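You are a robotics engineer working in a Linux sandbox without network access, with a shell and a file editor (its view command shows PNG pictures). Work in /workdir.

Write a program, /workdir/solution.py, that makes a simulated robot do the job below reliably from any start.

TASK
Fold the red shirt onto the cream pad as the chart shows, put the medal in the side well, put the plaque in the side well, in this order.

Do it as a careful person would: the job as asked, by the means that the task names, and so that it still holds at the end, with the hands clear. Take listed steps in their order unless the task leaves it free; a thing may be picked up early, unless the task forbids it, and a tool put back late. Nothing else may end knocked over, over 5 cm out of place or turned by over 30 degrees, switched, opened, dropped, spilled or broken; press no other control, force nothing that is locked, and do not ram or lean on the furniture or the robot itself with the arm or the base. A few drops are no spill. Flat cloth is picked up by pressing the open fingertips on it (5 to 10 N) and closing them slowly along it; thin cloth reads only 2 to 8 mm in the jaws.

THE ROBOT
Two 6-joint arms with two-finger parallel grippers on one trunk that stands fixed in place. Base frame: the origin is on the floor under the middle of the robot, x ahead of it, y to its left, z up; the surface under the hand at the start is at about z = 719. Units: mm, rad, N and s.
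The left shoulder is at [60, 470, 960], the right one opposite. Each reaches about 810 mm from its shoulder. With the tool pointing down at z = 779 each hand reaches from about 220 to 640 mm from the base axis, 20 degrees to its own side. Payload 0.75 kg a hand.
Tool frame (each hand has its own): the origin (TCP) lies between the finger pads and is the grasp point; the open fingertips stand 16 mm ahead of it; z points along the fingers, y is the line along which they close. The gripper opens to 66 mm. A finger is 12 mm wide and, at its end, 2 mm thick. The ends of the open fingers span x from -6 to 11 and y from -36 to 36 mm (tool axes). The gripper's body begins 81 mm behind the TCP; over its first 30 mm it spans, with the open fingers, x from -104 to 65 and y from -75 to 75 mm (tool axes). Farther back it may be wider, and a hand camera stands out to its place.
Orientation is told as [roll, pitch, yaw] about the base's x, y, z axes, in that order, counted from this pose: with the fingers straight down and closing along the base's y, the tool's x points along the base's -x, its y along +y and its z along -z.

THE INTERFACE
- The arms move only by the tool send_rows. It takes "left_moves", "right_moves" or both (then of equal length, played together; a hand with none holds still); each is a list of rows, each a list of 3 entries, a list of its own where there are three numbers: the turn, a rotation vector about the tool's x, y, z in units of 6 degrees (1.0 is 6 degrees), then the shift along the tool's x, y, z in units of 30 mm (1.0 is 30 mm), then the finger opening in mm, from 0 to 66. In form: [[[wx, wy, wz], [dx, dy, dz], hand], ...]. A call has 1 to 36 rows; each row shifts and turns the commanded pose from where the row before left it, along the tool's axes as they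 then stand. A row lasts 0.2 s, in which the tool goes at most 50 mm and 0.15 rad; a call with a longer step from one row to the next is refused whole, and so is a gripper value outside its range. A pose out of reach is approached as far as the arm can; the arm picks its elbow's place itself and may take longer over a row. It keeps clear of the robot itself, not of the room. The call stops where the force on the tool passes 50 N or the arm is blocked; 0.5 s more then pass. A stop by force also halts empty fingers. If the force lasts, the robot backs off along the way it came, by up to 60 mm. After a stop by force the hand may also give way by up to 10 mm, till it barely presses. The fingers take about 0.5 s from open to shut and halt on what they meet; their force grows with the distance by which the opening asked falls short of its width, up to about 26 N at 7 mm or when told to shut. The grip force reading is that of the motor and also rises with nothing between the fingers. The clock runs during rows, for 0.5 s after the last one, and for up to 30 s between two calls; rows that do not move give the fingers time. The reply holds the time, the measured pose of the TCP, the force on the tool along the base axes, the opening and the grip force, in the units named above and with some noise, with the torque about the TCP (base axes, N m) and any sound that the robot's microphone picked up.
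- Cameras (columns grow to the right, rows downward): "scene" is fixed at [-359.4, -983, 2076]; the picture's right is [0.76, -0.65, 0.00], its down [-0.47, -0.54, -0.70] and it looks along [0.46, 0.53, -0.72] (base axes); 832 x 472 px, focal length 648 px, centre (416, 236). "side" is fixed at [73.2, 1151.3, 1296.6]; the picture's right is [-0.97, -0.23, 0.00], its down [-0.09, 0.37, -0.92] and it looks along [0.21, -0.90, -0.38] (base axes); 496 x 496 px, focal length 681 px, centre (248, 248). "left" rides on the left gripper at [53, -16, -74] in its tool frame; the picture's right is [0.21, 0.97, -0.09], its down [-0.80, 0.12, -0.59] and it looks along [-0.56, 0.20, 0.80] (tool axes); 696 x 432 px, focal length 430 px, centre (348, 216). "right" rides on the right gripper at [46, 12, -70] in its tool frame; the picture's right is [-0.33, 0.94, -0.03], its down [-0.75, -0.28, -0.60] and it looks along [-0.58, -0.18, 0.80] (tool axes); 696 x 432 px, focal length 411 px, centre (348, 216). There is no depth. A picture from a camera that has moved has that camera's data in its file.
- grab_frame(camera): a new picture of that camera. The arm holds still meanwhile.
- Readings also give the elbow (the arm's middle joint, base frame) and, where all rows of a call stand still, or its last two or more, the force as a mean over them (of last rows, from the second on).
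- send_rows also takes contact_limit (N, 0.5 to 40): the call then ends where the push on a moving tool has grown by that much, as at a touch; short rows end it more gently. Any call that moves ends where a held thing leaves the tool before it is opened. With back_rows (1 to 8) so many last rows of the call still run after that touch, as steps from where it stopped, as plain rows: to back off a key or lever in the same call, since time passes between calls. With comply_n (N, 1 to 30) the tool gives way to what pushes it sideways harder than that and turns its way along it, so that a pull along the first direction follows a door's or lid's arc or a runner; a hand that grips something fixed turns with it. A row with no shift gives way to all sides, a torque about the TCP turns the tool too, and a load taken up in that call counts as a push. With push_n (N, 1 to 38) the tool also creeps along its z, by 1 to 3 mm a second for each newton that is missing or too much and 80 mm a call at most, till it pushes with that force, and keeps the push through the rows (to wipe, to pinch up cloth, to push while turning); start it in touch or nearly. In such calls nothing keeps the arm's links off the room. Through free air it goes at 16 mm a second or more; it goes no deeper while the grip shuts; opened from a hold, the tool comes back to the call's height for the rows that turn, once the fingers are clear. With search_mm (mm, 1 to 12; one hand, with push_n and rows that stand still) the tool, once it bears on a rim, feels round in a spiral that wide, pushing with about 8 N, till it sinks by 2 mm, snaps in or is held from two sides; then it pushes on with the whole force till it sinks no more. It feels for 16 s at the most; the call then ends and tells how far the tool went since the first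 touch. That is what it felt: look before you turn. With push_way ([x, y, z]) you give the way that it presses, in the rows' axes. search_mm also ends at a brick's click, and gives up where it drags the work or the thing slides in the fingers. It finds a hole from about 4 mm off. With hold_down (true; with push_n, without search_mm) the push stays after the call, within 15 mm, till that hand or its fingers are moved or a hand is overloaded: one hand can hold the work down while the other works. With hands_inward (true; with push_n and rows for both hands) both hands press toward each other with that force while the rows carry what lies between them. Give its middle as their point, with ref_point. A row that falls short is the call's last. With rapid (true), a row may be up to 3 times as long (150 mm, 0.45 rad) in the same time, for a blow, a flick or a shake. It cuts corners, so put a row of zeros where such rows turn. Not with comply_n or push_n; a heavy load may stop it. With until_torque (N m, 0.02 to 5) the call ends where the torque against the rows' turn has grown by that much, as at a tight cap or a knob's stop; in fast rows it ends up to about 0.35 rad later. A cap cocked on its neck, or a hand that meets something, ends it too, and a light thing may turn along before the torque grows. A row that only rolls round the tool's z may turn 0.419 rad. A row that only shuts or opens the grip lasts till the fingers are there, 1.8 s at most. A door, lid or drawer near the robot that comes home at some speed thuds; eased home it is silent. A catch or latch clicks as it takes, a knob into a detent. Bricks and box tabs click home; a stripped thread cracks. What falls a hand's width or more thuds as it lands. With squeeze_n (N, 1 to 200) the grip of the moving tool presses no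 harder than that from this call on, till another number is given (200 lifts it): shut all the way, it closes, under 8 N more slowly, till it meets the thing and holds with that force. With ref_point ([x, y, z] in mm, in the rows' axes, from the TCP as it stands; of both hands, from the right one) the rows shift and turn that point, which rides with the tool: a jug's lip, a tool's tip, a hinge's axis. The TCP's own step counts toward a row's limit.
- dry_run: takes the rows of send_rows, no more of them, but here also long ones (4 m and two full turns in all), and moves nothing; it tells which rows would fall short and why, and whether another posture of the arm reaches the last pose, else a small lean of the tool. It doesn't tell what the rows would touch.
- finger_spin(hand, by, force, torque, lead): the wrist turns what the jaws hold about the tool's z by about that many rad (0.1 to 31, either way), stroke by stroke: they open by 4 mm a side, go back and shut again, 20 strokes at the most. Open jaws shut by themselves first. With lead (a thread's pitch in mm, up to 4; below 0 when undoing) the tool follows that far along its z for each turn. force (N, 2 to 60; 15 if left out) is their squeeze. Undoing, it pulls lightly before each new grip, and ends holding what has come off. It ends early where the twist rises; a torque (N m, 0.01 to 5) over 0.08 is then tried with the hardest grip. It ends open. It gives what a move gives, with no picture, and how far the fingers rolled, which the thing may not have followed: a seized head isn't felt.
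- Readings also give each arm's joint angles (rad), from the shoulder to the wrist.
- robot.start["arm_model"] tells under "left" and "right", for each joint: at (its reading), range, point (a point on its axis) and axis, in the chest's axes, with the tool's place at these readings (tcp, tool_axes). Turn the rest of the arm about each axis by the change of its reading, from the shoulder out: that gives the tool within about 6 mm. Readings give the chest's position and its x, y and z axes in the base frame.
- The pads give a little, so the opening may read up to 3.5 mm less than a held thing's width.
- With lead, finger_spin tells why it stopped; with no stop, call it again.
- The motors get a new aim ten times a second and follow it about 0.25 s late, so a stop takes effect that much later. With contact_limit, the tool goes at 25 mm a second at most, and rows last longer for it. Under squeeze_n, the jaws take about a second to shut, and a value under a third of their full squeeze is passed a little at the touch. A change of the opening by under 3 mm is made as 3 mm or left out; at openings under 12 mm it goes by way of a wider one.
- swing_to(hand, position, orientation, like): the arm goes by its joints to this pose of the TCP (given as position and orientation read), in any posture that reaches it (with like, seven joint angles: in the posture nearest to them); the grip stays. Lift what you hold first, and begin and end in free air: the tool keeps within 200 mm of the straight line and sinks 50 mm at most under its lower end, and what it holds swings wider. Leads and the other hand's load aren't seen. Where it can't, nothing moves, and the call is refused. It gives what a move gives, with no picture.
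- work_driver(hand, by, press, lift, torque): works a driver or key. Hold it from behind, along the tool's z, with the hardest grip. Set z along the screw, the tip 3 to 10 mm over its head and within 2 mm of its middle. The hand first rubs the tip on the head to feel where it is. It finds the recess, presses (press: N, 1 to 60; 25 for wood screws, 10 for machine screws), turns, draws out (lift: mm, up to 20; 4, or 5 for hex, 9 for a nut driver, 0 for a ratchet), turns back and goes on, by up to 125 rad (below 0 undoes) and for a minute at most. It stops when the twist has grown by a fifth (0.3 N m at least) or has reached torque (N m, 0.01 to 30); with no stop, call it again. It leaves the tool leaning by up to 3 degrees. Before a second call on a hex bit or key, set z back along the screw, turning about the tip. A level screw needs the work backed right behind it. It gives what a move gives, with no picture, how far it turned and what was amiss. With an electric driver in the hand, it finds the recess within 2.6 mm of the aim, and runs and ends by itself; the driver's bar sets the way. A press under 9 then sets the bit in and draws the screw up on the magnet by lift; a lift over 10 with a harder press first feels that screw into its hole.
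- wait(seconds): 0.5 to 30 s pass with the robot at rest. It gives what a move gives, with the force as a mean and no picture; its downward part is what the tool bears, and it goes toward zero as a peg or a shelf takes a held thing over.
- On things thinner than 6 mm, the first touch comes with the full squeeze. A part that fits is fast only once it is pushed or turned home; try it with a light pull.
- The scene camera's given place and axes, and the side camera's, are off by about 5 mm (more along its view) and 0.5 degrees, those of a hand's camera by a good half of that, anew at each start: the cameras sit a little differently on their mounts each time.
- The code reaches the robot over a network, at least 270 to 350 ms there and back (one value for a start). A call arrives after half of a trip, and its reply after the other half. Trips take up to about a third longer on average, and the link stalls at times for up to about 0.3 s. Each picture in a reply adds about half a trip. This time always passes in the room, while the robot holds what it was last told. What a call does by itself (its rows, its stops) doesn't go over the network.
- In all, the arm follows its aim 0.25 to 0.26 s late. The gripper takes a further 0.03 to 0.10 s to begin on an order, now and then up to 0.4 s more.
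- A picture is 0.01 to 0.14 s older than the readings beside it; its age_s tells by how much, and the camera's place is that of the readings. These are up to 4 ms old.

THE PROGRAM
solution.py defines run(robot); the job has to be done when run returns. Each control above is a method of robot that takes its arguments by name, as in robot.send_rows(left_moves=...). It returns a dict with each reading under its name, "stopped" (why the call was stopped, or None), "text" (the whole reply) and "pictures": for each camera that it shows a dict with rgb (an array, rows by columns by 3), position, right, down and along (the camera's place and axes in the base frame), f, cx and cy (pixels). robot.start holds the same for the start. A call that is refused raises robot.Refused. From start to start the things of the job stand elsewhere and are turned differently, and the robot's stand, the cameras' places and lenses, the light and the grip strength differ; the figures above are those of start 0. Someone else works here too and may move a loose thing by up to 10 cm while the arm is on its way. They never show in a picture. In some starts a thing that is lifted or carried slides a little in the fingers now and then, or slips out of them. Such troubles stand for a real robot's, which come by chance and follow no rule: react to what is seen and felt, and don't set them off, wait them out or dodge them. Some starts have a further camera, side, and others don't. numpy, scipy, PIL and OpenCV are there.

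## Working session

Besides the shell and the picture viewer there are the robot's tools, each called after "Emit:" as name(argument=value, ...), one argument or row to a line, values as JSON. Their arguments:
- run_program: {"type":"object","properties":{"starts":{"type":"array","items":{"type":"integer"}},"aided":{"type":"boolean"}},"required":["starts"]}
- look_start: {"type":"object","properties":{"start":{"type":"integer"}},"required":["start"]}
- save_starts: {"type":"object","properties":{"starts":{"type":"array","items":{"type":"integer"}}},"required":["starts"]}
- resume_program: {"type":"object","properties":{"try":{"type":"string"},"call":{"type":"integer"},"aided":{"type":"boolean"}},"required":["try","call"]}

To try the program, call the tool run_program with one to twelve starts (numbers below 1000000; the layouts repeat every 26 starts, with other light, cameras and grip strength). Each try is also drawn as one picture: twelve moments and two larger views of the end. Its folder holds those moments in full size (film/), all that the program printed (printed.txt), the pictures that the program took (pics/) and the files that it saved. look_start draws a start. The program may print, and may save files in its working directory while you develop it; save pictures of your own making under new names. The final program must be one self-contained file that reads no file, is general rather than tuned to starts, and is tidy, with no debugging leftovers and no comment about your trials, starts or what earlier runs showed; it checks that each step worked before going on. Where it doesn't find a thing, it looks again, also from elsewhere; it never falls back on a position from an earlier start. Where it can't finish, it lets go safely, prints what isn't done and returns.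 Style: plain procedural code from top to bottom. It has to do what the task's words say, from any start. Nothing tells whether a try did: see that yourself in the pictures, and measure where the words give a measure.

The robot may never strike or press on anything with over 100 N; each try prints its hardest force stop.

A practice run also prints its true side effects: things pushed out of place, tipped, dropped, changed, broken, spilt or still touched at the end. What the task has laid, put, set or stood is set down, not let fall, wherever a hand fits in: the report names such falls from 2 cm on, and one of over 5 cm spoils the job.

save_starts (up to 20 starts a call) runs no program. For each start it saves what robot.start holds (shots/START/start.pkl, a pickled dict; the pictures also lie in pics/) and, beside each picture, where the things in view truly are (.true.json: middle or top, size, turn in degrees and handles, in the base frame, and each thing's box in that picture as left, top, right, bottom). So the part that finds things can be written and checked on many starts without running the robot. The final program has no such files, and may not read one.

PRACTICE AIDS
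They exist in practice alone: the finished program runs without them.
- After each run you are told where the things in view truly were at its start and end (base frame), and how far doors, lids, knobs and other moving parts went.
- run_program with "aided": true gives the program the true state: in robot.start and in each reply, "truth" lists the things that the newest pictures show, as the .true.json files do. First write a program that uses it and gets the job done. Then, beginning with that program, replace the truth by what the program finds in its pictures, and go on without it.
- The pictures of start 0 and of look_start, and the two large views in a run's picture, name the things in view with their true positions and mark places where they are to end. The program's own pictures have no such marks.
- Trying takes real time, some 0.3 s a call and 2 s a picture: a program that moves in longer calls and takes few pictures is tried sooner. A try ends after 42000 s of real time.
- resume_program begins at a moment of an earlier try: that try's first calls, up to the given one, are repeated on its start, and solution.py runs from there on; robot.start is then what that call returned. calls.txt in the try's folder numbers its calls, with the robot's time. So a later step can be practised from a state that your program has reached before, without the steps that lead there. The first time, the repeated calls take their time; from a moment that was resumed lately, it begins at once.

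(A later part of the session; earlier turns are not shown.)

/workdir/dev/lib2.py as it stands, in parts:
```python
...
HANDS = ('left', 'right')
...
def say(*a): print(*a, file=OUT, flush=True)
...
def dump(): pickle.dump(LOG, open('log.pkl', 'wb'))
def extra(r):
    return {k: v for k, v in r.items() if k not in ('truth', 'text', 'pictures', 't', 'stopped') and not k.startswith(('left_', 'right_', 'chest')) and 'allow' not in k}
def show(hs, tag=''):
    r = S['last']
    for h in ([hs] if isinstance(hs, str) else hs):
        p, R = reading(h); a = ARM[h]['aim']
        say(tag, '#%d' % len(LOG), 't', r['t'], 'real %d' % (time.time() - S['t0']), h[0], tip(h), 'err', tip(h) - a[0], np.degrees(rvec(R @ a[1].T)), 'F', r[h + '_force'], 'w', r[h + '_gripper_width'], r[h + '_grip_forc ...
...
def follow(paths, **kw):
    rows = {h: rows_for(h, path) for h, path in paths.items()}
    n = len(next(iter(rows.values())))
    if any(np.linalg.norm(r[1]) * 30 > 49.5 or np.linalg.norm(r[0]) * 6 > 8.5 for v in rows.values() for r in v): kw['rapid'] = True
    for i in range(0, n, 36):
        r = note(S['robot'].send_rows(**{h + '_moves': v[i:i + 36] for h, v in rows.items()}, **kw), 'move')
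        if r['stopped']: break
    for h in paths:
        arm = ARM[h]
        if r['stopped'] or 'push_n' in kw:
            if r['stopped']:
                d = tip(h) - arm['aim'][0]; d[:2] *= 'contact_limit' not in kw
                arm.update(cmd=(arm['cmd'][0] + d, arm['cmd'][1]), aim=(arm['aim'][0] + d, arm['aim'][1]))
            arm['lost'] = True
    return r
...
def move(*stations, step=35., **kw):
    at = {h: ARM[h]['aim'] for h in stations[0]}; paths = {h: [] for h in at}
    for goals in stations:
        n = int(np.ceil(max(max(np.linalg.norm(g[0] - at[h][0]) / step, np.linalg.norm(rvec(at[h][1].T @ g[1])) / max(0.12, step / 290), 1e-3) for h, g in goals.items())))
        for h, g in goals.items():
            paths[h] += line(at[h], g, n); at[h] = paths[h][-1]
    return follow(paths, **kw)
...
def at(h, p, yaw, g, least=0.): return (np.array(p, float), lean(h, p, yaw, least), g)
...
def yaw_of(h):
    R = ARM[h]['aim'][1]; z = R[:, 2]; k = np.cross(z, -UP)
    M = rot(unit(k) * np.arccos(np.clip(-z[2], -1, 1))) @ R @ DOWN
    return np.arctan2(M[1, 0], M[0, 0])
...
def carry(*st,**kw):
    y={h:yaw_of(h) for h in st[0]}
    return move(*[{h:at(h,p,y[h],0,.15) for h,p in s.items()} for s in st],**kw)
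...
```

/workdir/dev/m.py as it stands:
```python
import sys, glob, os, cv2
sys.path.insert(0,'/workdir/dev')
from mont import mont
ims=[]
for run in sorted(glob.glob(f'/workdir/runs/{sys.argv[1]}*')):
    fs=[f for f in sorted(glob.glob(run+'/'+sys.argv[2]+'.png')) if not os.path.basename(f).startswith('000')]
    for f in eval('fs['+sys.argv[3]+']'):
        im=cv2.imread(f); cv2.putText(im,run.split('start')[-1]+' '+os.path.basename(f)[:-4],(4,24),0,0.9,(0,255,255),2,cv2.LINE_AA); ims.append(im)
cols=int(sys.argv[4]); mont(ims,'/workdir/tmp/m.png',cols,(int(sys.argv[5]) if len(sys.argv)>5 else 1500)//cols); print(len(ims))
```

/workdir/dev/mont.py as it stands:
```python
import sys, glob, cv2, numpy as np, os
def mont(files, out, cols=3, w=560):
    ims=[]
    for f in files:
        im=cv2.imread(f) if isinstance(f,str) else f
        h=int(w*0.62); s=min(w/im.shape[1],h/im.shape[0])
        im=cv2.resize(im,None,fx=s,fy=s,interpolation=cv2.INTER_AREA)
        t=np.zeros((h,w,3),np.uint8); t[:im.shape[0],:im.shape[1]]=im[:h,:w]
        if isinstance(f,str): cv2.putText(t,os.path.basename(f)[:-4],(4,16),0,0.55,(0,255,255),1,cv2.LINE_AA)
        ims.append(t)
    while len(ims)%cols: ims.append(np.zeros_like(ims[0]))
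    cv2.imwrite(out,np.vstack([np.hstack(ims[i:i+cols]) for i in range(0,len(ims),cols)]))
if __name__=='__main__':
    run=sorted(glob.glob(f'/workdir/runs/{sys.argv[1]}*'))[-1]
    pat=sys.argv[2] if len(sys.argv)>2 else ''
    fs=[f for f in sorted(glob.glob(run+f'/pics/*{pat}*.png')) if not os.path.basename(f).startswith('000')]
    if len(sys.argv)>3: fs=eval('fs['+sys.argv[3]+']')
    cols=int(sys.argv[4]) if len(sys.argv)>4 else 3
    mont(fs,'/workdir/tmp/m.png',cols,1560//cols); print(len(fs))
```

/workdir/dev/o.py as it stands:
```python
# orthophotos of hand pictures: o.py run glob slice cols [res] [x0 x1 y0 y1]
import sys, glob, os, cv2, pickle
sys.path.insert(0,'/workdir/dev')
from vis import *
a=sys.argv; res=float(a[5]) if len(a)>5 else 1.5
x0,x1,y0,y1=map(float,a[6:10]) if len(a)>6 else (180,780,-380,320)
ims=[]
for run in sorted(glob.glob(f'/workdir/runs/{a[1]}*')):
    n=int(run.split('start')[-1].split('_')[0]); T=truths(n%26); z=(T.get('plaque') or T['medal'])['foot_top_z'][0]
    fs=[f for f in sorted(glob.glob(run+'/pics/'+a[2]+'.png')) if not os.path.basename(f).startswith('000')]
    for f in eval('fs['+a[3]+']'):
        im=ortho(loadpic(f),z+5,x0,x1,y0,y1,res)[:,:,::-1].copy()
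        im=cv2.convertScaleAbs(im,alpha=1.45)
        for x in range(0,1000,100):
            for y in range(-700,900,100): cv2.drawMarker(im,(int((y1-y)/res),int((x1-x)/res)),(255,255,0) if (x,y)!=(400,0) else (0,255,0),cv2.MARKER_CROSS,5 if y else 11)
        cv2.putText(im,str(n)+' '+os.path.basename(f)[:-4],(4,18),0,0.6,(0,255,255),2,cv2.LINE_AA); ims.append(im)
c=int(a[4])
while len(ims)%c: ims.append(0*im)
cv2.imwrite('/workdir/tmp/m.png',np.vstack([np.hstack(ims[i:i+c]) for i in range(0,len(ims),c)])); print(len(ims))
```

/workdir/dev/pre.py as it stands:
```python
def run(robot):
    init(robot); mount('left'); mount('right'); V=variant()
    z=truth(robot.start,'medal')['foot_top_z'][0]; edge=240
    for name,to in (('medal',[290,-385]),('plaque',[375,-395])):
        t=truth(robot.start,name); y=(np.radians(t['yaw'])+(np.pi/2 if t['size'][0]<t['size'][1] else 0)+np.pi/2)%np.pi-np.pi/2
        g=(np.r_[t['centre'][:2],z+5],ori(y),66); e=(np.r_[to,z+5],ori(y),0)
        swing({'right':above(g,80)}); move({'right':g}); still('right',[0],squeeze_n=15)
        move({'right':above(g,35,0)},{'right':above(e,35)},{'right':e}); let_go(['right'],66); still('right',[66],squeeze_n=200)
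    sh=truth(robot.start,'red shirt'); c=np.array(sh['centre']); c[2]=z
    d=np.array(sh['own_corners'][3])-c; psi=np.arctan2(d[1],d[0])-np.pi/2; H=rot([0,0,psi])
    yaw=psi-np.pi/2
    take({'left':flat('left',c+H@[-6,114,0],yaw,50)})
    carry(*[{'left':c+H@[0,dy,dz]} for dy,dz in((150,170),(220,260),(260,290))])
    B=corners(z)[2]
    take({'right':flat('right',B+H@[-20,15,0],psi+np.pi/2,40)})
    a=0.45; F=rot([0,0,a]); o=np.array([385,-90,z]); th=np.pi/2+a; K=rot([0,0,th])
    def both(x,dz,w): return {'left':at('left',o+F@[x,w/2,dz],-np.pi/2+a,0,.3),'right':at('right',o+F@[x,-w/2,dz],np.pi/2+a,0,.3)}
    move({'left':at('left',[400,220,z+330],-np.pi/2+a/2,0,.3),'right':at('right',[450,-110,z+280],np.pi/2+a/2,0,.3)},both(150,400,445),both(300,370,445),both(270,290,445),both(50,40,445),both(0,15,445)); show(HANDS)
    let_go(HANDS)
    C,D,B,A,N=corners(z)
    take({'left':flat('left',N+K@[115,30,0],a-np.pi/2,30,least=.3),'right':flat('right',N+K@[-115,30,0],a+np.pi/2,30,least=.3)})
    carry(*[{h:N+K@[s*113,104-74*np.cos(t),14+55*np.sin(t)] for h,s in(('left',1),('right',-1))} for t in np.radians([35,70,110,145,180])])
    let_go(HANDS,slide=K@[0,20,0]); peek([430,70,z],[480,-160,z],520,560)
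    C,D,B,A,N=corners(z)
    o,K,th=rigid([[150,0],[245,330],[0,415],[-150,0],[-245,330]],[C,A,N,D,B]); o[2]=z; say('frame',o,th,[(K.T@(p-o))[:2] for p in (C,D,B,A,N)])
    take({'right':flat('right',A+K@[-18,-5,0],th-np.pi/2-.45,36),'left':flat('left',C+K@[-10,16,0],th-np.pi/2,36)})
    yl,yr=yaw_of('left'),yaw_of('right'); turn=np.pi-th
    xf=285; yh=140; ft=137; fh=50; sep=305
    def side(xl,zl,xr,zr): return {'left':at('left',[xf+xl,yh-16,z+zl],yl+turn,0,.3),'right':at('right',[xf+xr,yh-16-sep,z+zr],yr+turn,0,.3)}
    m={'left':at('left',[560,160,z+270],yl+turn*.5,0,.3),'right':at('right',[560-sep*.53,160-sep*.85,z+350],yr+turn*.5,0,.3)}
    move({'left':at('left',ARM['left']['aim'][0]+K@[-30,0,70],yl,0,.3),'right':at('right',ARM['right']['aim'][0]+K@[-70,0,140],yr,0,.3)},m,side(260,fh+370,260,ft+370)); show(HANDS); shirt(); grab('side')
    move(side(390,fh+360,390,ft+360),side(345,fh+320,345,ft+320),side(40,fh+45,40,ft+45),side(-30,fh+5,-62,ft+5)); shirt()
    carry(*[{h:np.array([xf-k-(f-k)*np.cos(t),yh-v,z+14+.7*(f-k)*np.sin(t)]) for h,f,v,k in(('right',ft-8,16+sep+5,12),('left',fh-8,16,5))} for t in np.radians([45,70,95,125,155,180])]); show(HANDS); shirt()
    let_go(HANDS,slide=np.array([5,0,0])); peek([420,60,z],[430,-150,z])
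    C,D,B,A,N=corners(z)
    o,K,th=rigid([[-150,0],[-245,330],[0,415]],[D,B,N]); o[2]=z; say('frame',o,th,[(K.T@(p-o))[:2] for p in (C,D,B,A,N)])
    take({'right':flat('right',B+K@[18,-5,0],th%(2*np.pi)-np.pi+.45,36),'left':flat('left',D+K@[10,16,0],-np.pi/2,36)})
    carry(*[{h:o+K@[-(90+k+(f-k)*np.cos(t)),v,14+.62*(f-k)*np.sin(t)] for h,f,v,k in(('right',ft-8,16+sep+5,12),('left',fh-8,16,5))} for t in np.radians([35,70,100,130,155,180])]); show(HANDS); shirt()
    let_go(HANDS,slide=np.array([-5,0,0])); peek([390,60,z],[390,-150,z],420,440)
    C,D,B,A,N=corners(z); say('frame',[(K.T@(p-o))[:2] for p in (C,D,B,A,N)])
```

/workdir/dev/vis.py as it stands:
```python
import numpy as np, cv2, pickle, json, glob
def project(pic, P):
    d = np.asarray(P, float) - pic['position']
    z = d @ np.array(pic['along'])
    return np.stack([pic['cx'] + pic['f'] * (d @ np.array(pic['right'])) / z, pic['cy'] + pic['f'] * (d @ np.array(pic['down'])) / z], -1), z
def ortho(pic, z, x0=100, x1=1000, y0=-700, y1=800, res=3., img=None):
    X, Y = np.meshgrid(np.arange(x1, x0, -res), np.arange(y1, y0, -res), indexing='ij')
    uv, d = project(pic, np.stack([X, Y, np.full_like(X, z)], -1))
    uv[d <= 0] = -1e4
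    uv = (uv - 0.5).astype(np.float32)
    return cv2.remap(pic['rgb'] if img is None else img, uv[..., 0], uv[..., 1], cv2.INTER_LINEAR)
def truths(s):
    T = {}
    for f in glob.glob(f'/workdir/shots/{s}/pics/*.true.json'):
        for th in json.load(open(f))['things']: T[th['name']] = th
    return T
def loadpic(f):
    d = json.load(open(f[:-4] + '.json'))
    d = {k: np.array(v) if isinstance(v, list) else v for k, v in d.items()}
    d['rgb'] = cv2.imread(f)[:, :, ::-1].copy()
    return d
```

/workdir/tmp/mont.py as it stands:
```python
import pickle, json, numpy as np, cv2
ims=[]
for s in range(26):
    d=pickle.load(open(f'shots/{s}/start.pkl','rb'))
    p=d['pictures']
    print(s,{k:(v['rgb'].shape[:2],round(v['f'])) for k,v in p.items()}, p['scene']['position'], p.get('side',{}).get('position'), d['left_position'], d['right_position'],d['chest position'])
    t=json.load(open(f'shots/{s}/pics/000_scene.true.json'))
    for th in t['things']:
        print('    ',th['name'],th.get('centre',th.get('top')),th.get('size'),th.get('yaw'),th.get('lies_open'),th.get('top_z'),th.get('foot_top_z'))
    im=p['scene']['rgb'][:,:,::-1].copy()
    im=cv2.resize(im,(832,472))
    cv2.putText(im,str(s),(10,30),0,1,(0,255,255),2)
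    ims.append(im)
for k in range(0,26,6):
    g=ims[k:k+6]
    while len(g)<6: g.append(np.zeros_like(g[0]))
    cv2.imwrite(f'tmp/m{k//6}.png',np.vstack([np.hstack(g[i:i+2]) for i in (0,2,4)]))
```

Emit:
run_program(
  starts=[8,34,60],
  aided=true,
)

```text
start 8: the program ran to its end; ended at 165 s after 73 calls; force stops 0; side effects: none; picture: runs/019_start8/film.png
truly, at the start (base frame, mm): red shirt middle [399.0, -20.0, 746.0], its own corners (two of the hem, then the upper outer ends) [[344.0, -24.0, 727.0], [405.0, -16.0, 726.0], [408.0, -90.0, 726.0], [400.0, 103.0, 726.0]], the middle of its top edge [455.0, -4.0, 726.0], 22% lying open; medal middle [324.0, -254.0, 735.0], turned -107.0 degrees; side well top [395.0, 351.0, 730.0], turned -89.0 degrees; plaque middle [437.0, -257.0, 733.0], turned -157.0 degrees; shadow box middle [392.0, 461.0, 740.0], turned -89.0 degrees
truly, at the end (base frame, mm): red shirt middle [390.0, -72.0, 727.0], its own corners (two of the hem, then the upper outer ends) [[232.0, 142.0, 727.0], [539.0, 130.0, 736.0], [625.0, -193.0, 733.0], [191.0, -111.0, 678.0]], the middle of its top edge [420.0, -138.0, 733.0], 81% lying open; medal middle [288.0, -384.0, 735.0], turned -106.0 degrees; side well top [395.0, 351.0, 730.0], turned -89.0 degrees; plaque middle [371.0, -395.0, 733.0], turned -155.0 degrees; pad middle [391.0, 504.0, 738.0]; shadow box middle [392.0, 461.0, 740.0], turned -89.0 degrees
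truly, parts that move: white frame strut turns from 0 (shut) to 38 (open) degrees: 38.4 at the start, 38.4 to 38.4 on the way, 38.4 at the end

start 34: the program ran to its end; ended at 173 s after 77 calls; force stops 1, the hardest at 54 N; side effects: none; picture: runs/019_start34/film.png
truly, at the start (base frame, mm): red shirt middle [399.0, -20.0, 746.0], its own corners (two of the hem, then the upper outer ends) [[344.0, -24.0, 727.0], [405.0, -16.0, 726.0], [408.0, -90.0, 726.0], [400.0, 103.0, 726.0]], the middle of its top edge [455.0, -4.0, 726.0], 22% lying open; medal middle [324.0, -254.0, 735.0], turned -107.0 degrees; side well top [395.0, 351.0, 730.0], turned -89.0 degrees; plaque middle [437.0, -257.0, 733.0], turned -157.0 degrees; shadow box middle [392.0, 461.0, 740.0], turned -89.0 degrees
truly, at the end (base frame, mm): red shirt middle [351.0, -113.0, 726.0], its own corners (two of the hem, then the upper outer ends) [[211.0, -21.0, 672.0], [447.0, 79.0, 737.0], [591.0, -109.0, 738.0], [195.0, -224.0, 637.0]], the middle of its top edge [388.0, -255.0, 726.0], 66% lying open; medal middle [287.0, -383.0, 735.0], turned -106.0 degrees; side well top [394.0, 354.0, 730.0], turned -89.0 degrees; plaque middle [372.0, -394.0, 733.0], turned -155.0 degrees
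truly, parts that move: white frame strut turns from 0 (shut) to 38 (open) degrees: 38.4 at the start, 38.4 to 38.4 on the way, 38.4 at the end

start 60: the program crashed; ended at 79 s after 33 calls; force stops 0; side effects: none; picture: runs/019_start60/film.png
truly, at the start (base frame, mm): red shirt middle [399.0, -20.0, 746.0], its own corners (two of the hem, then the upper outer ends) [[344.0, -24.0, 727.0], [405.0, -16.0, 726.0], [408.0, -90.0, 726.0], [400.0, 103.0, 726.0]], the middle of its top edge [455.0, -4.0, 726.0], 22% lying open; medal middle [324.0, -254.0, 735.0], turned -107.0 degrees; side well top [395.0, 351.0, 730.0], turned -89.0 degrees; plaque middle [437.0, -257.0, 733.0], turned -157.0 degrees
truly, at the end (base frame, mm): red shirt middle [415.0, -54.0, 733.0], its own corners (two of the hem, then the upper outer ends) [[393.0, 174.0, 726.0], [644.0, 5.0, 730.0], [479.0, -310.0, 736.0], [277.0, 115.0, 740.0]], the middle of its top edge [334.0, -124.0, 759.0], 74% lying open; medal middle [287.0, -383.0, 735.0], turned -107.0 degrees; side well top [395.0, 351.0, 730.0], turned -89.0 degrees; plaque middle [374.0, -395.0, 733.0], turned -156.0 degrees; shadow box middle [392.0, 461.0, 740.0], turned -89.0 degrees; pad middle [391.0, 504.0, 738.0]
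Traceback (most recent call last):
  File "solution.py", line 265, in run
    take({'right':flat('right',A+K@[-18,-5,0],th-np.pi/2-.45,36),'left':flat('left',C+K@[-10,16,0],th-np.pi/2,36)})
    ~~~~^^^^^^^^^^^^^^^^^^^^^^^^^^^^^^^^^^^^^^^^^^^^^^^^^^^^^^^^^^^^^^^^^^^^^^^^^^^^^^^^^^^^^^^^^^^^^^^^^^^^^^^^^^^
  File "solution.py", line 210, in take
    follow({h:[(*low[h],g[2]),(*low[h],g[2]),(*low[h],0)] for h,g in goals.items()}); show(list(goals),'pinch')
    ~~~~~~^^^^^^^^^^^^^^^^^^^^^^^^^^^^^^^^^^^^^^^^^^^^^^^^^^^^^^^^^^^^^^^^^^^^^^^^^^
  File "solution.py", line 84, in follow
    r = note(S['robot'].send_rows(**{h + '_moves': v[i:i + 36] for h, v in rows.items()}, **kw), 'move')
             ~~~~~~~~~~~~~~~~~~~~^^^^^^^^^^^^^^^^^^^^^^^^^^^^^^^^^^^^^^^^^^^^^^^^^^^^^^^^^^^^^^
Refused: row 1 steps farther than a row can; nothing moved
```

```bash
cd /workdir && R=$(ls runs | tail -1 | cut -c1-3) && tail -n 22 runs/${R}_start8/out.txt | cut -c1-170; grep -H -e 'w 0.0' -e stop -e UNRE runs/${R}_*/out.txt | cut -c1-250 | head -20; python3 dev/m.py $R 'pics/*' '-9:' 5 2000
```

```text
UNREACHABLE right [554.9 243.5 853.5] -0.7571904614466325
UNREACHABLE right [554.3 243.6 851.7] -0.7546903087526903
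UNREACHABLE right [553.7 243.6 850. ] -0.752219484693832
 shirt [[232, 142, 727], [539, 130, 736], [625, -193, 733], [191, -111, 678], [420, -138, 733]] open 0.81 top 755.0
slide 0.0 62.33190959088003
UNREACHABLE right [549.3 213.6 857.5] -0.6053630683379788
UNREACHABLE right [544.9 183.6 865. ] -0.46218251522835163
UNREACHABLE right [540.5 153.6 872.5] -0.3228697634829215
UNREACHABLE right [536.1 123.6 880. ] -0.1876354498588406
UNREACHABLE right [531.7  93.6 887.5] -0.05671029421686702
 #55 t 132.6 real 435 l [282.1 -76.5 767.1] err [-68.3   5.8   7.1] [1.1 1.4 0.1] F [-4.4, 9.2, -2.1] w 0.0 21.8 
 #55 t 132.6 real 435 r [ 319.1 -116.1  860.4] err [-183.6  -11.5  100.4] [ 3.3  1.9 -1. ] F [1.8, -4.2, 5.6] w 0.0 21.7 
 shirt [[232, 142, 727], [539, 130, 736], [625, -193, 733], [191, -111, 678], [420, -138, 733]] open 0.81 top 755.0
swing 2.8058338830479386 [['left'], ['right']] 322.05493534816236
 shirt [[232, 142, 727], [539, 130, 736], [625, -193, 733], [191, -111, 678], [420, -138, 733]] open 0.81 top 755.0
touch #62 t 145.7 real 444 l [382.1  66.9 734.8] err [-67.7   2.   12.8] [0.1 1.7 0.8] F [-2.3, 2.8, 1.6] w 56.1 0.1 
pinch #63 t 147.8 real 445 l [382.9  65.4 745.6] err [-66.9   0.6  15.3] [-0.4  1.3  0.9] F [1.6, -2.1, -1.0] w 0.0 20.1 
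 #64 t 152.1 real 448 l [ 338.1  250.4 1021.8] err [-61.9   0.4  16.8] [-0.4  1.   0.4] F [1.9, -1.7, 0.7] w 0.0 20.0 
 shirt [[232, 142, 727], [539, 130, 736], [625, -193, 733], [191, -111, 678], [420, -138, 733]] open 0.81 top 755.0
 shirt [[232, 142, 727], [539, 130, 736], [625, -193, 733], [191, -111, 678], [420, -138, 733]] open 0.81 top 755.0
 shirt [[232, 142, 727], [539, 130, 736], [625, -193, 733], [191, -111, 678], [420, -138, 733]] open 0.81 top 755.0
 shirt [[232, 142, 727], [539, 130, 736], [625, -193, 733], [191, -111, 678], [420, -138, 733]] open 0.81 top 755.0
runs/019_start34/out.txt:pinch #47 t 116.9 real 418 r [ 380.  -115.5  857.2] err [-192.3   -6.8   70.7] [ 2.7  2.1 -0.3] F [-0.1, 0.0, -1.6] w 0.0 17.8 
runs/019_start34/out.txt:pinch #47 t 116.9 real 418 l [375.7  62.1 750.2] err [-65.6   1.1  15.9] [-0.2  1.3  0.3] F [2.7, -2.5, -2.2] w 0.0 18.1 
runs/019_start34/out.txt: #48 t 120.2 real 420 l [277.7 111.2 753.9] err [-68.1  -0.3  14.9] [-0.1  1.1  0.7] F [-0.1, -1.0, 0.8] w 0.0 18.1 {'right hand out of reach, approached as far as the arm can': "row 12 (row 12: the arm would meet the robot's
runs/019_start34/out.txt: #48 t 120.2 real 420 r [ 166.6 -207.3  837.9] err [-186.2   -0.4   98.9] [ 3.1  1.9 -0.6] F [0.7, -0.1, 1.9] w 0.0 17.4 {'right hand out of reach, approached as far as the arm can': "row 12 (row 12: the arm would meet the ro
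runs/019_start34/out.txt:UNREACHABLE left [211.1 109.3 775. ] -0.03702446522532843
runs/019_start34/out.txt:UNREACHABLE left [211.1 109.3 750. ] -0.0702545413009441
runs/019_start34/out.txt:touch #55 t 134.3 real 429 l [143.5 122.9 836.2] err [0. 0. 0.] [0.4 3.4 3.4] F [-2.2, 6.0, 8.5] w 43.4 0.1 {'left hand out of reach, approached as far as the arm can': 'row 1 (row 1: the arm would meet the other arm; short b
runs/019_start34/out.txt:touch #55 t 134.3 real 429 r [249.  127.5 965.5] err [0. 0. 0.] [ 5.7 -0.6 -4.9] F [0.9, -3.4, 4.4] w 43.7 0.0 {'left hand out of reach, approached as far as the arm can': 'row 1 (row 1: the arm would meet the other arm; shor
runs/019_start34/out.txt:pinch #56 t 135.9 real 430 l [145.2 124.7 835. ] err [-66.   15.4   3.3] [1.3 4.8 1.1] F [-16.5, 24.5, 28.0] w 40.6 0.0 {'left hand out of reach, approached as far as the arm can': "row 1 (row 1: the arm would meet the robot'
runs/019_start34/out.txt:pinch #56 t 135.9 real 430 r [366.6 133.5 959.8] err [  0.5 -15.8  -1.2] [ 5.6 -0.2 -5.2] F [-3.0, -5.0, -0.5] w 44.6 0.1 {'left hand out of reach, approached as far as the arm can': "row 1 (row 1: the arm would meet the robo
runs/019_start34/out.txt: #58 t 140.8 real 433 l [ 264.6 -176.9  801.5] err [-37.6  53.8  41.5] [12.7  8.2  3.7] F [0.2, -0.1, 1.6] w 0.0 15.2 {'right hand out of reach, approached as far as the arm can': "row 11 (row 11: the arm can't take that pose
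runs/019_start34/out.txt: #58 t 140.8 real 433 r [ 410.4 -154.7  787.6] err [-40.9  37.4  27.6] [ 6.7  1.6 -3.3] F [0.1, 0.9, 1.2] w 0.0 18.1 {'right hand out of reach, approached as far as the arm can': "row 11 (row 11: the arm can't take that pose 
runs/019_start34/out.txt:touch #66 t 158.4 real 444 l [327.3  56.9 830.5] err [ -9.4 113.4 108.4] [14.8  8.8 -0.1] F [2.9, -4.6, -1.6] w 56.1 0.1 {'stops so far': '1, the hardest at 54 N'}
runs/019_start34/out.txt:pinch #67 t 160.0 real 445 l [345.4  27.6 952.5] err [  8.7  84.1 126.4] [12.5  7.6 -0.1] F [-2.6, 2.4, -0.3] w 56.1 0.1 {'left hand out of reach, approached as far as the arm can': 'row 1 (row 1: the arm is stretched; short 
runs/019_start34/out.txt: #68 t 161.6 real 446 l [350.3  17.  953.8] err [ -49.7 -233.   -51.2] [  4.4   7.1 -45.1] F [-0.9, 1.4, 0.6] w 0.0 16.0 {'left hand out of reach, approached as far as the arm can': 'row 1 (row 1: the arm is stretched; short 
runs/019_start8/out.txt:pinch #24 t 60.4 real 241 l [423.2  47.  729.1] err [ 1.3 -3.5  4.8] [-0.6 -0.4 -0.3] F [-3.4, 1.9, 7.3] w 0.0 23.0 
runs/019_start8/out.txt:pinch #45 t 110.7 real 422 r [ 411.5 -193.1  853.1] err [-196.4   -7.7   69. ] [ 3.2  2.2 -0.2] F [0.5, 0.8, -2.0] w 0.0 22.4 
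runs/019_start8/out.txt:pinch #45 t 110.7 real 422 l [461.9 117.3 743.4] err [-64.9   1.7  12.1] [-0.2  1.4  0.2] F [2.5, -1.9, -1.5] w 0.0 22.6 
runs/019_start8/out.txt: #46 t 113.8 real 424 l [421.9 173.5 751.5] err [-66.9  -0.   12.5] [-0.1  1.2  0.7] F [0.8, -0.6, 0.5] w 0.0 22.5 {'right hand out of reach, approached as far as the arm can': "row 11 (row 11: the arm would meet the robot's b
runs/019_start8/out.txt: #46 t 113.8 real 424 r [ 180.4 -127.2  836.6] err [-191.2   -4.6   97.6] [3.5 2.3 0. ] F [0.8, -0.4, 0.7] w 0.0 22.2 {'right hand out of reach, approached as far as the arm can': "row 11 (row 11: the arm would meet the robot'
20
```

View /workdir/tmp/m.png

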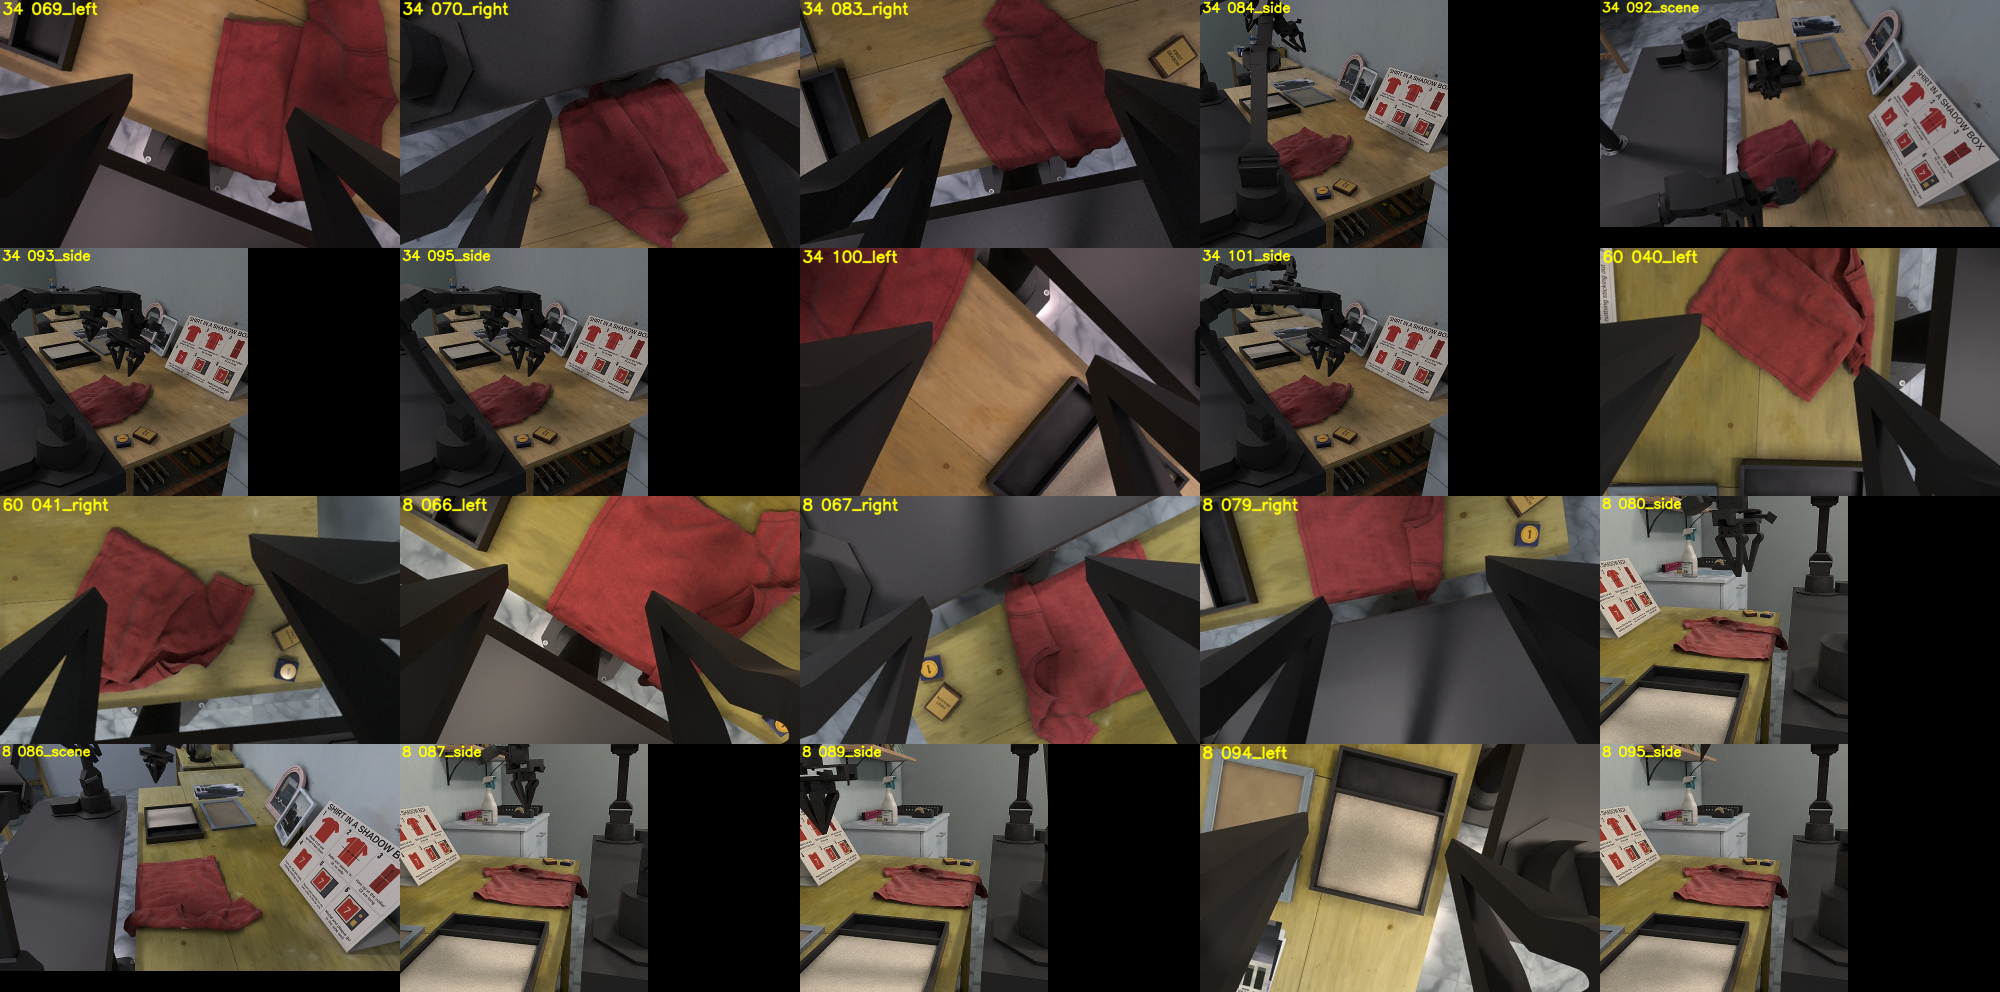

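```bash
cd /workdir && python3 - <<'E'
import pickle
for n in (8,34):
    L=pickle.load(open(f'runs/019_start{n}/log.pkl','rb'))
    for i,(t,r,a) in enumerate(L):
        k=[k for k in r if 'reach' in k or 'stopped in' in k]
        if k: print(n,i,k,r[k[0]],r['right_position'],r['left_position']); break
E
for n in 8 34 60; do sed -n 9,14p runs/019_start$n/out.txt | cut -c1-170; done; python3 dev/o.py '019' '*[fh]t' ':2' 6 1.6 180 760 -380 220
```

```text
8 37 ['right hand out of reach, approached as far as the arm can'] row 3 (row 3: the arm would meet the robot's body; short by 19.0 mm and 0.035 rad) [194.6, -188.5, 827.1] [253.6, 128.5, 771.1]
34 38 ['right hand out of reach, approached as far as the arm can'] row 3 (row 3: the arm would meet the robot's body; short by 16.0 mm and 0.035 rad) [195.4, -181.6, 827.7] [251.0, 121.0, 772.9]
touch #23 t 54.2 real 187 l [422.4  49.1 728.8] err [ 0.5 -1.4  4.4] [-0.2 -0.1 -0.1] F [-2.4, 3.8, 9.4] w 30.0 0.1 
touch #23 t 54.2 real 187 r [ 525.1 -153.   733.2] err [3.1 3.6 8.8] [ 0.5 -0.5  0.1] F [-4.8, -2.7, 8.6] w 30.0 1.0 
pinch #24 t 60.4 real 241 l [423.2  47.  729.1] err [ 1.3 -3.5  4.8] [-0.6 -0.4 -0.3] F [-3.4, 1.9, 7.3] w 0.0 23.0 
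pinch #24 t 60.4 real 241 r [ 524.6 -153.9  733.8] err [2.6 2.7 5.1] [ 0.3 -0.4  0.2] F [1.9, -0.1, 2.4] w 2.9 6.7 
swing 3.0 [['left'], ['right']] 193.0414331449917
 shirt [[600, 166, 726], [725, -110, 737], [462, -325, 734], [375, 131, 730], [441, -121, 734]] open 0.8 top 758.0
touch #23 t 56.6 real 191 l [423.7  50.6 728.7] err [ 0.7 -0.9  4.3] [-0.4 -0.2 -0. ] F [-4.1, 2.6, 7.6] w 30.4 0.2 
touch #23 t 56.6 real 191 r [ 526.4 -154.1  732.9] err [3.4 1.5 8.5] [ 0.6 -0.6 -0.1] F [-4.6, -3.6, 9.4] w 30.1 1.1 
pinch #24 t 62.9 real 246 l [424.6  48.8 729. ] err [ 1.7 -2.7  4.8] [-0.7 -0.3  0. ] F [-3.6, 1.4, 7.3] w 0.9 1.0 
pinch #24 t 62.9 real 246 r [ 525.8 -154.7  733.8] err [2.7 0.9 5.4] [ 0.5 -0.6 -0.1] F [4.4, 1.8, 1.8] w 2.8 7.9 
swing 3.0 [['left'], ['right']] 149.77868971101663
 shirt [[607, 170, 728], [728, -108, 734], [460, -322, 732], [372, 136, 731], [442, -115, 731]] open 0.8 top 752.0
touch #23 t 56.3 real 192 l [424.4  54.1 728.9] err [ 0.4 -1.4  4.5] [-0.3 -0.2 -0.1] F [-3.1, 3.4, 9.1] w 29.7 0.1 
touch #23 t 56.3 real 192 r [ 524.6 -148.4  732.9] err [0.6 3.2 8.5] [ 0.4 -0.1  0.4] F [-4.8, -2.8, 9.6] w 30.2 1.1 
pinch #24 t 62.6 real 240 l [424.9  52.6 729.3] err [ 0.9 -2.9  4.9] [-0.6 -0.3 -0.2] F [-3.6, 2.5, 5.9] w 3.5 7.8 
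pinch #24 t 62.6 real 240 r [ 525.4 -148.5  733.5] err [1.4 3.1 5.1] [ 0.4 -0.5  0.3] F [1.1, -0.4, 2.2] w 4.1 6.0 
swing 3.0 [['left'], ['right']] 145.25971122932373
 shirt [[393, 174, 726], [644, 5, 730], [479, -310, 736], [277, 115, 740], [334, -124, 759]] open 0.74 top 768.0
6
```

View /workdir/tmp/m.png

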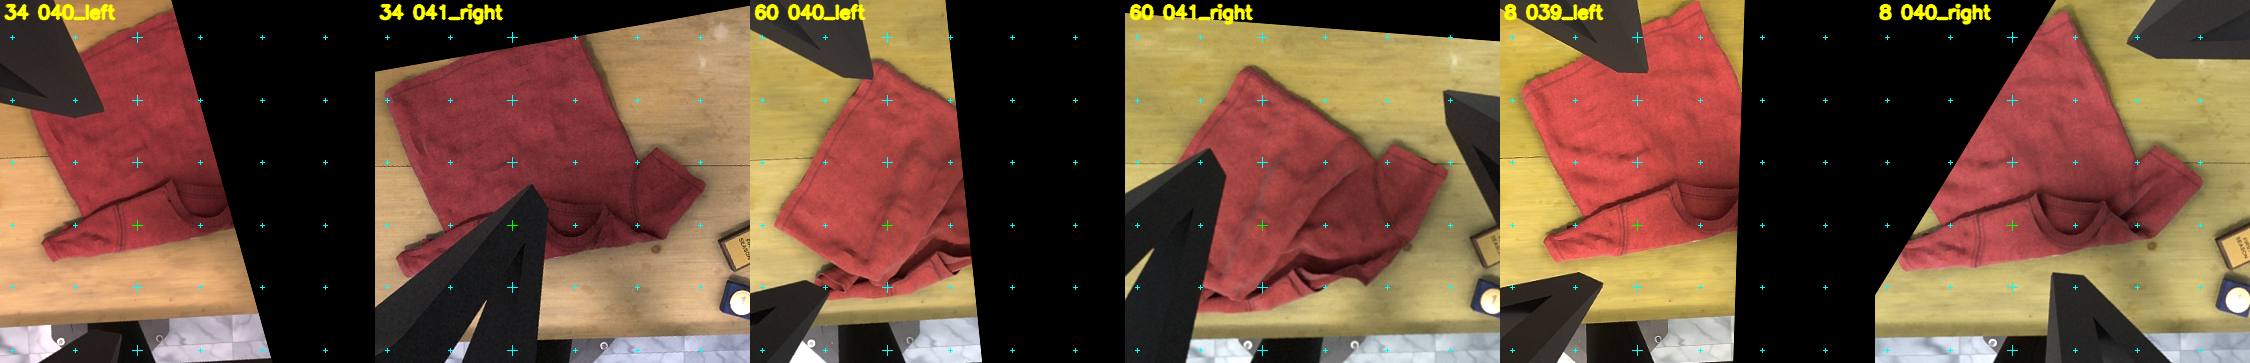

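```bash
cd /workdir && python3 - <<'E'
s=open('/workdir/dev/lib2.py').read()
s=s.replace("""        if r['stopped']: break
    for h in paths:""","""        if r['stopped'] or any('out of reach' in k for k in r): show(HANDS,'ABORT'); say(extra(r)); dump(); raise Abort()
    for h in paths:""").replace("S = {}\n","S = {}\nclass Abort(Exception): pass\n")
s+='''def run(robot):
    try: run_(robot)
    except Abort: print('aborted')
'''
open('/workdir/dev/lib2.py','w').write(s)
s=open('/workdir/dev/pre.py').read()
s=s.replace("def run(","def run_(")
s=s.replace("N+K@[115,30,0]","N+K@[100,46,0]").replace("N+K@[-115,30,0]","N+K@[-100,36,0]").replace("least=.3)","least=.45)")
s=s.replace("carry(*[{h:N+K@[s*113,104-74*np.cos(t),14+55*np.sin(t)] for h,s in(('left',1),('right',-1))}","move(*[{h:at(h,N+K@[s*98,108-66*np.cos(t),14+50*np.sin(t)],yaw_of(h),0,.45) for h,s in(('left',1),('right',-1))}")
s=s.replace("[45,70,95,125,155,180]","[68,95,125,155,180]").replace("xf=285","xf=290")
open('/workdir/dev/pre.py','w').write(s)
E
cat dev/lib2.py dev/pre.py dev/e12.py > solution.py
```

```text
(no output)
```

Emit:
run_program(
  starts=[8,34,60],
  aided=true,
)

```text
start 8: the program ran to its end; ended at 177 s after 74 calls; force stops 0; side effects: none; picture: runs/020_start8/film.png
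truly, at the start (base frame, mm): red shirt middle [399.0, -20.0, 746.0], its own corners (two of the hem, then the upper outer ends) [[344.0, -24.0, 727.0], [405.0, -16.0, 726.0], [408.0, -90.0, 726.0], [400.0, 103.0, 726.0]], the middle of its top edge [455.0, -4.0, 726.0], 22% lying open; medal middle [324.0, -254.0, 735.0], turned -107.0 degrees; side well top [395.0, 351.0, 730.0], turned -89.0 degrees; plaque middle [437.0, -257.0, 733.0], turned -157.0 degrees; shadow box middle [392.0, 461.0, 740.0], turned -89.0 degrees
truly, at the end (base frame, mm): red shirt middle [406.0, 511.0, 765.0], its own corners (two of the hem, then the upper outer ends) [[509.0, 415.0, 767.0], [543.0, 547.0, 731.0], [486.0, 558.0, 744.0], [407.0, 505.0, 782.0]], the middle of its top edge [461.0, 521.0, 772.0], 28% lying open; medal middle [287.0, -383.0, 735.0], turned -106.0 degrees; side well top [395.0, 351.0, 730.0], turned -89.0 degrees; plaque middle [371.0, -395.0, 733.0], turned -155.0 degrees; pad middle [391.0, 504.0, 738.0]; shadow box middle [392.0, 461.0, 740.0], turned -89.0 degrees
truly, parts that move: white frame strut turns from 0 (shut) to 38 (open) degrees: 38.4 at the start, 38.4 to 38.4 on the way, 38.4 at the end

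start 34: the program ran to its end; ended at 176 s after 74 calls; force stops 0; side effects: none; picture: runs/020_start34/film.png
truly, at the start (base frame, mm): red shirt middle [399.0, -20.0, 746.0], its own corners (two of the hem, then the upper outer ends) [[344.0, -24.0, 727.0], [405.0, -16.0, 726.0], [408.0, -90.0, 726.0], [400.0, 103.0, 726.0]], the middle of its top edge [455.0, -4.0, 726.0], 22% lying open; medal middle [324.0, -254.0, 735.0], turned -107.0 degrees; side well top [395.0, 351.0, 730.0], turned -89.0 degrees; plaque middle [437.0, -257.0, 733.0], turned -157.0 degrees; shadow box middle [392.0, 461.0, 740.0], turned -89.0 degrees
truly, at the end (base frame, mm): red shirt middle [396.0, 507.0, 767.0], its own corners (two of the hem, then the upper outer ends) [[527.0, 476.0, 767.0], [517.0, 544.0, 761.0], [424.0, 442.0, 758.0], [419.0, 504.0, 779.0]], the middle of its top edge [467.0, 507.0, 777.0], 23% lying open; medal middle [286.0, -384.0, 735.0], turned -107.0 degrees; side well top [395.0, 351.0, 730.0], turned -89.0 degrees; plaque middle [372.0, -395.0, 733.0], turned -154.0 degrees; pad middle [391.0, 504.0, 738.0]; shadow box middle [392.0, 461.0, 740.0], turned -89.0 degrees
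truly, parts that move: white frame strut turns from 0 (shut) to 38 (open) degrees: 38.4 at the start, 38.4 to 38.4 on the way, 38.4 at the end

start 60: the program ran to its end; ended at 68 s after 26 calls; force stops 0; side effects: none; picture: runs/020_start60/film.png
truly, at the start (base frame, mm): red shirt middle [399.0, -20.0, 746.0], its own corners (two of the hem, then the upper outer ends) [[344.0, -24.0, 727.0], [405.0, -16.0, 726.0], [408.0, -90.0, 726.0], [400.0, 103.0, 726.0]], the middle of its top edge [455.0, -4.0, 726.0], 22% lying open; medal middle [324.0, -254.0, 735.0], turned -107.0 degrees; side well top [395.0, 351.0, 730.0], turned -89.0 degrees; plaque middle [437.0, -257.0, 733.0], turned -157.0 degrees
truly, at the end (base frame, mm): red shirt middle [415.0, -59.0, 733.0], its own corners (two of the hem, then the upper outer ends) [[424.0, 177.0, 726.0], [647.0, -23.0, 738.0], [459.0, -315.0, 733.0], [277.0, 116.0, 734.0]], the middle of its top edge [362.0, -104.0, 751.0], 72% lying open; medal middle [288.0, -383.0, 735.0], turned -107.0 degrees; side well top [395.0, 351.0, 730.0], turned -89.0 degrees; plaque middle [373.0, -394.0, 733.0], turned -155.0 degrees; long divider middle [428.0, -255.0, 398.0], turned -90.0 degrees; short divider middle [470.0, -254.0, 398.0], turned -90.0 degrees; long divider middle [511.0, -254.0, 398.0], turned -90.0 degrees; short divider middle [552.0, -254.0, 398.0], turned -90.0 degrees
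aborted
```

```bash
cd /workdir && R=$(ls runs | tail -1 | cut -c1-3) && tail -n 18 runs/${R}_start8/out.txt | cut -c1-150; grep -H -e 'w 0.0' -e ABORT -e UNRE runs/${R}_*/out.txt | cut -c1-250 | head -10; python3 dev/m.py $R 'pics/*' '-9:' 5 2000
```

```text
touch #51 t 124.7 real 508 r [479.2 124.4 741.3] err [-0.   5.7 13.6] [ 1.1 -1.1  0.6] F [-3.2, -3.9, 7.1] w 43.9 0.0 
pinch #52 t 131.2 real 546 l [325.8 117.8 728.6] err [ 6.5 -3.4  4.5] [-0.9 -0.7  0.4] F [0.3, 1.0, 7.6] w 3.6 29.4 
pinch #52 t 131.2 real 546 r [475.  121.9 740.4] err [-4.2  3.2  3.6] [-0.  -0.4  0.8] F [1.5, 3.6, 0.3] w 4.8 3.7 
 shirt [[326, 147, 853], [456, 131, 846], [388, -154, 765], [383, -134, 735], [392, -235, 726]] open 0.43 top 869.0
slide 41.97898173357106 35.637593094843496
 #54 t 136.4 real 583 l [ 321.  -186.9  757.6] err [ 3.6  1.9 -2.4] [0.2 0.4 0.8] F [-2.1, 5.5, 0.8] w 3.4 29.4 
 #54 t 136.4 real 583 r [ 467.7 -189.4  758.5] err [-3.7  1.8 -1.5] [-0.4  0.3  0.7] F [0.8, 0.8, 1.4] w 3.4 29.0 
 shirt [[325, -162, 759], [455, -179, 764], [387, -180, 741], [382, -139, 736], [389, -238, 726]] open 0.22 top 777.0
swing 3.0 [['right'], ['left'], ['right']] 322.05493534816236
 shirt [[342, -166, 768], [443, -172, 773], [387, -180, 746], [382, -139, 737], [389, -238, 726]] open 0.22 top 781.0
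swing 257.23325932892 [['right'], ['left']] 287.23325932892
touch #63 t 156.6 real 619 l [387.4 -35.7 726.3] err [-4.8 -2.6  3.9] [0.  0.4 0.1] F [-6.7, 8.5, 8.2] w 56.7 1.9 
pinch #64 t 158.9 real 639 l [391.4 -41.3 728.6] err [-0.8 -8.2  6.7] [-1.1 -0.3  0.1] F [-3.0, 1.9, 7.0] w 3.1 29.2 
 #65 t 163.8 real 673 l [ 400.   250.  1004.3] err [-0.   0.  -0.7] [-0.1  0.1  0.3] F [3.5, -1.9, -0.7] w 2.7 29.1 
 shirt [[378, 201, 762], [464, 269, 744], [406, 346, 765], [397, 253, 881], [402, 272, 817]] open 0.15 top 1011.0
 shirt [[571, 436, 749], [562, 514, 731], [491, 555, 744], [530, 508, 867], [524, 527, 803]] open 0.14 top 998.0
 shirt [[510, 415, 768], [542, 547, 738], [486, 558, 744], [403, 505, 781], [458, 521, 775]] open 0.28 top 800.0
 shirt [[509, 415, 767], [543, 547, 731], [486, 558, 744], [407, 505, 782], [461, 521, 772]] open 0.28 top 800.0
runs/020_start60/out.txt:UNREACHABLE right [ 354.9 -212.6  751. ] -0.2665288039538145
runs/020_start60/out.txt:ABORT #26 t 68.2 real 298 l [270.5 -35.7 785.2] err [  0.9   0.5 -33.8] [-0.2 -0.1  0.1] F [-0.4, -0.6, -2.4] w 33.8 0.1 {'right hand out of reach, approached as far as the arm can': "row 4 (row 4: the arm can't take that pos
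runs/020_start60/out.txt:ABORT #26 t 68.2 real 298 r [ 354.4 -213.1  753.1] err [ -0.6  -0.4 -65.9] [ 0.2  0.7 -0.1] F [1.8, 1.7, -2.4] w 33.8 0.1 {'right hand out of reach, approached as far as the arm can': "row 4 (row 4: the arm can't take that po
18
```

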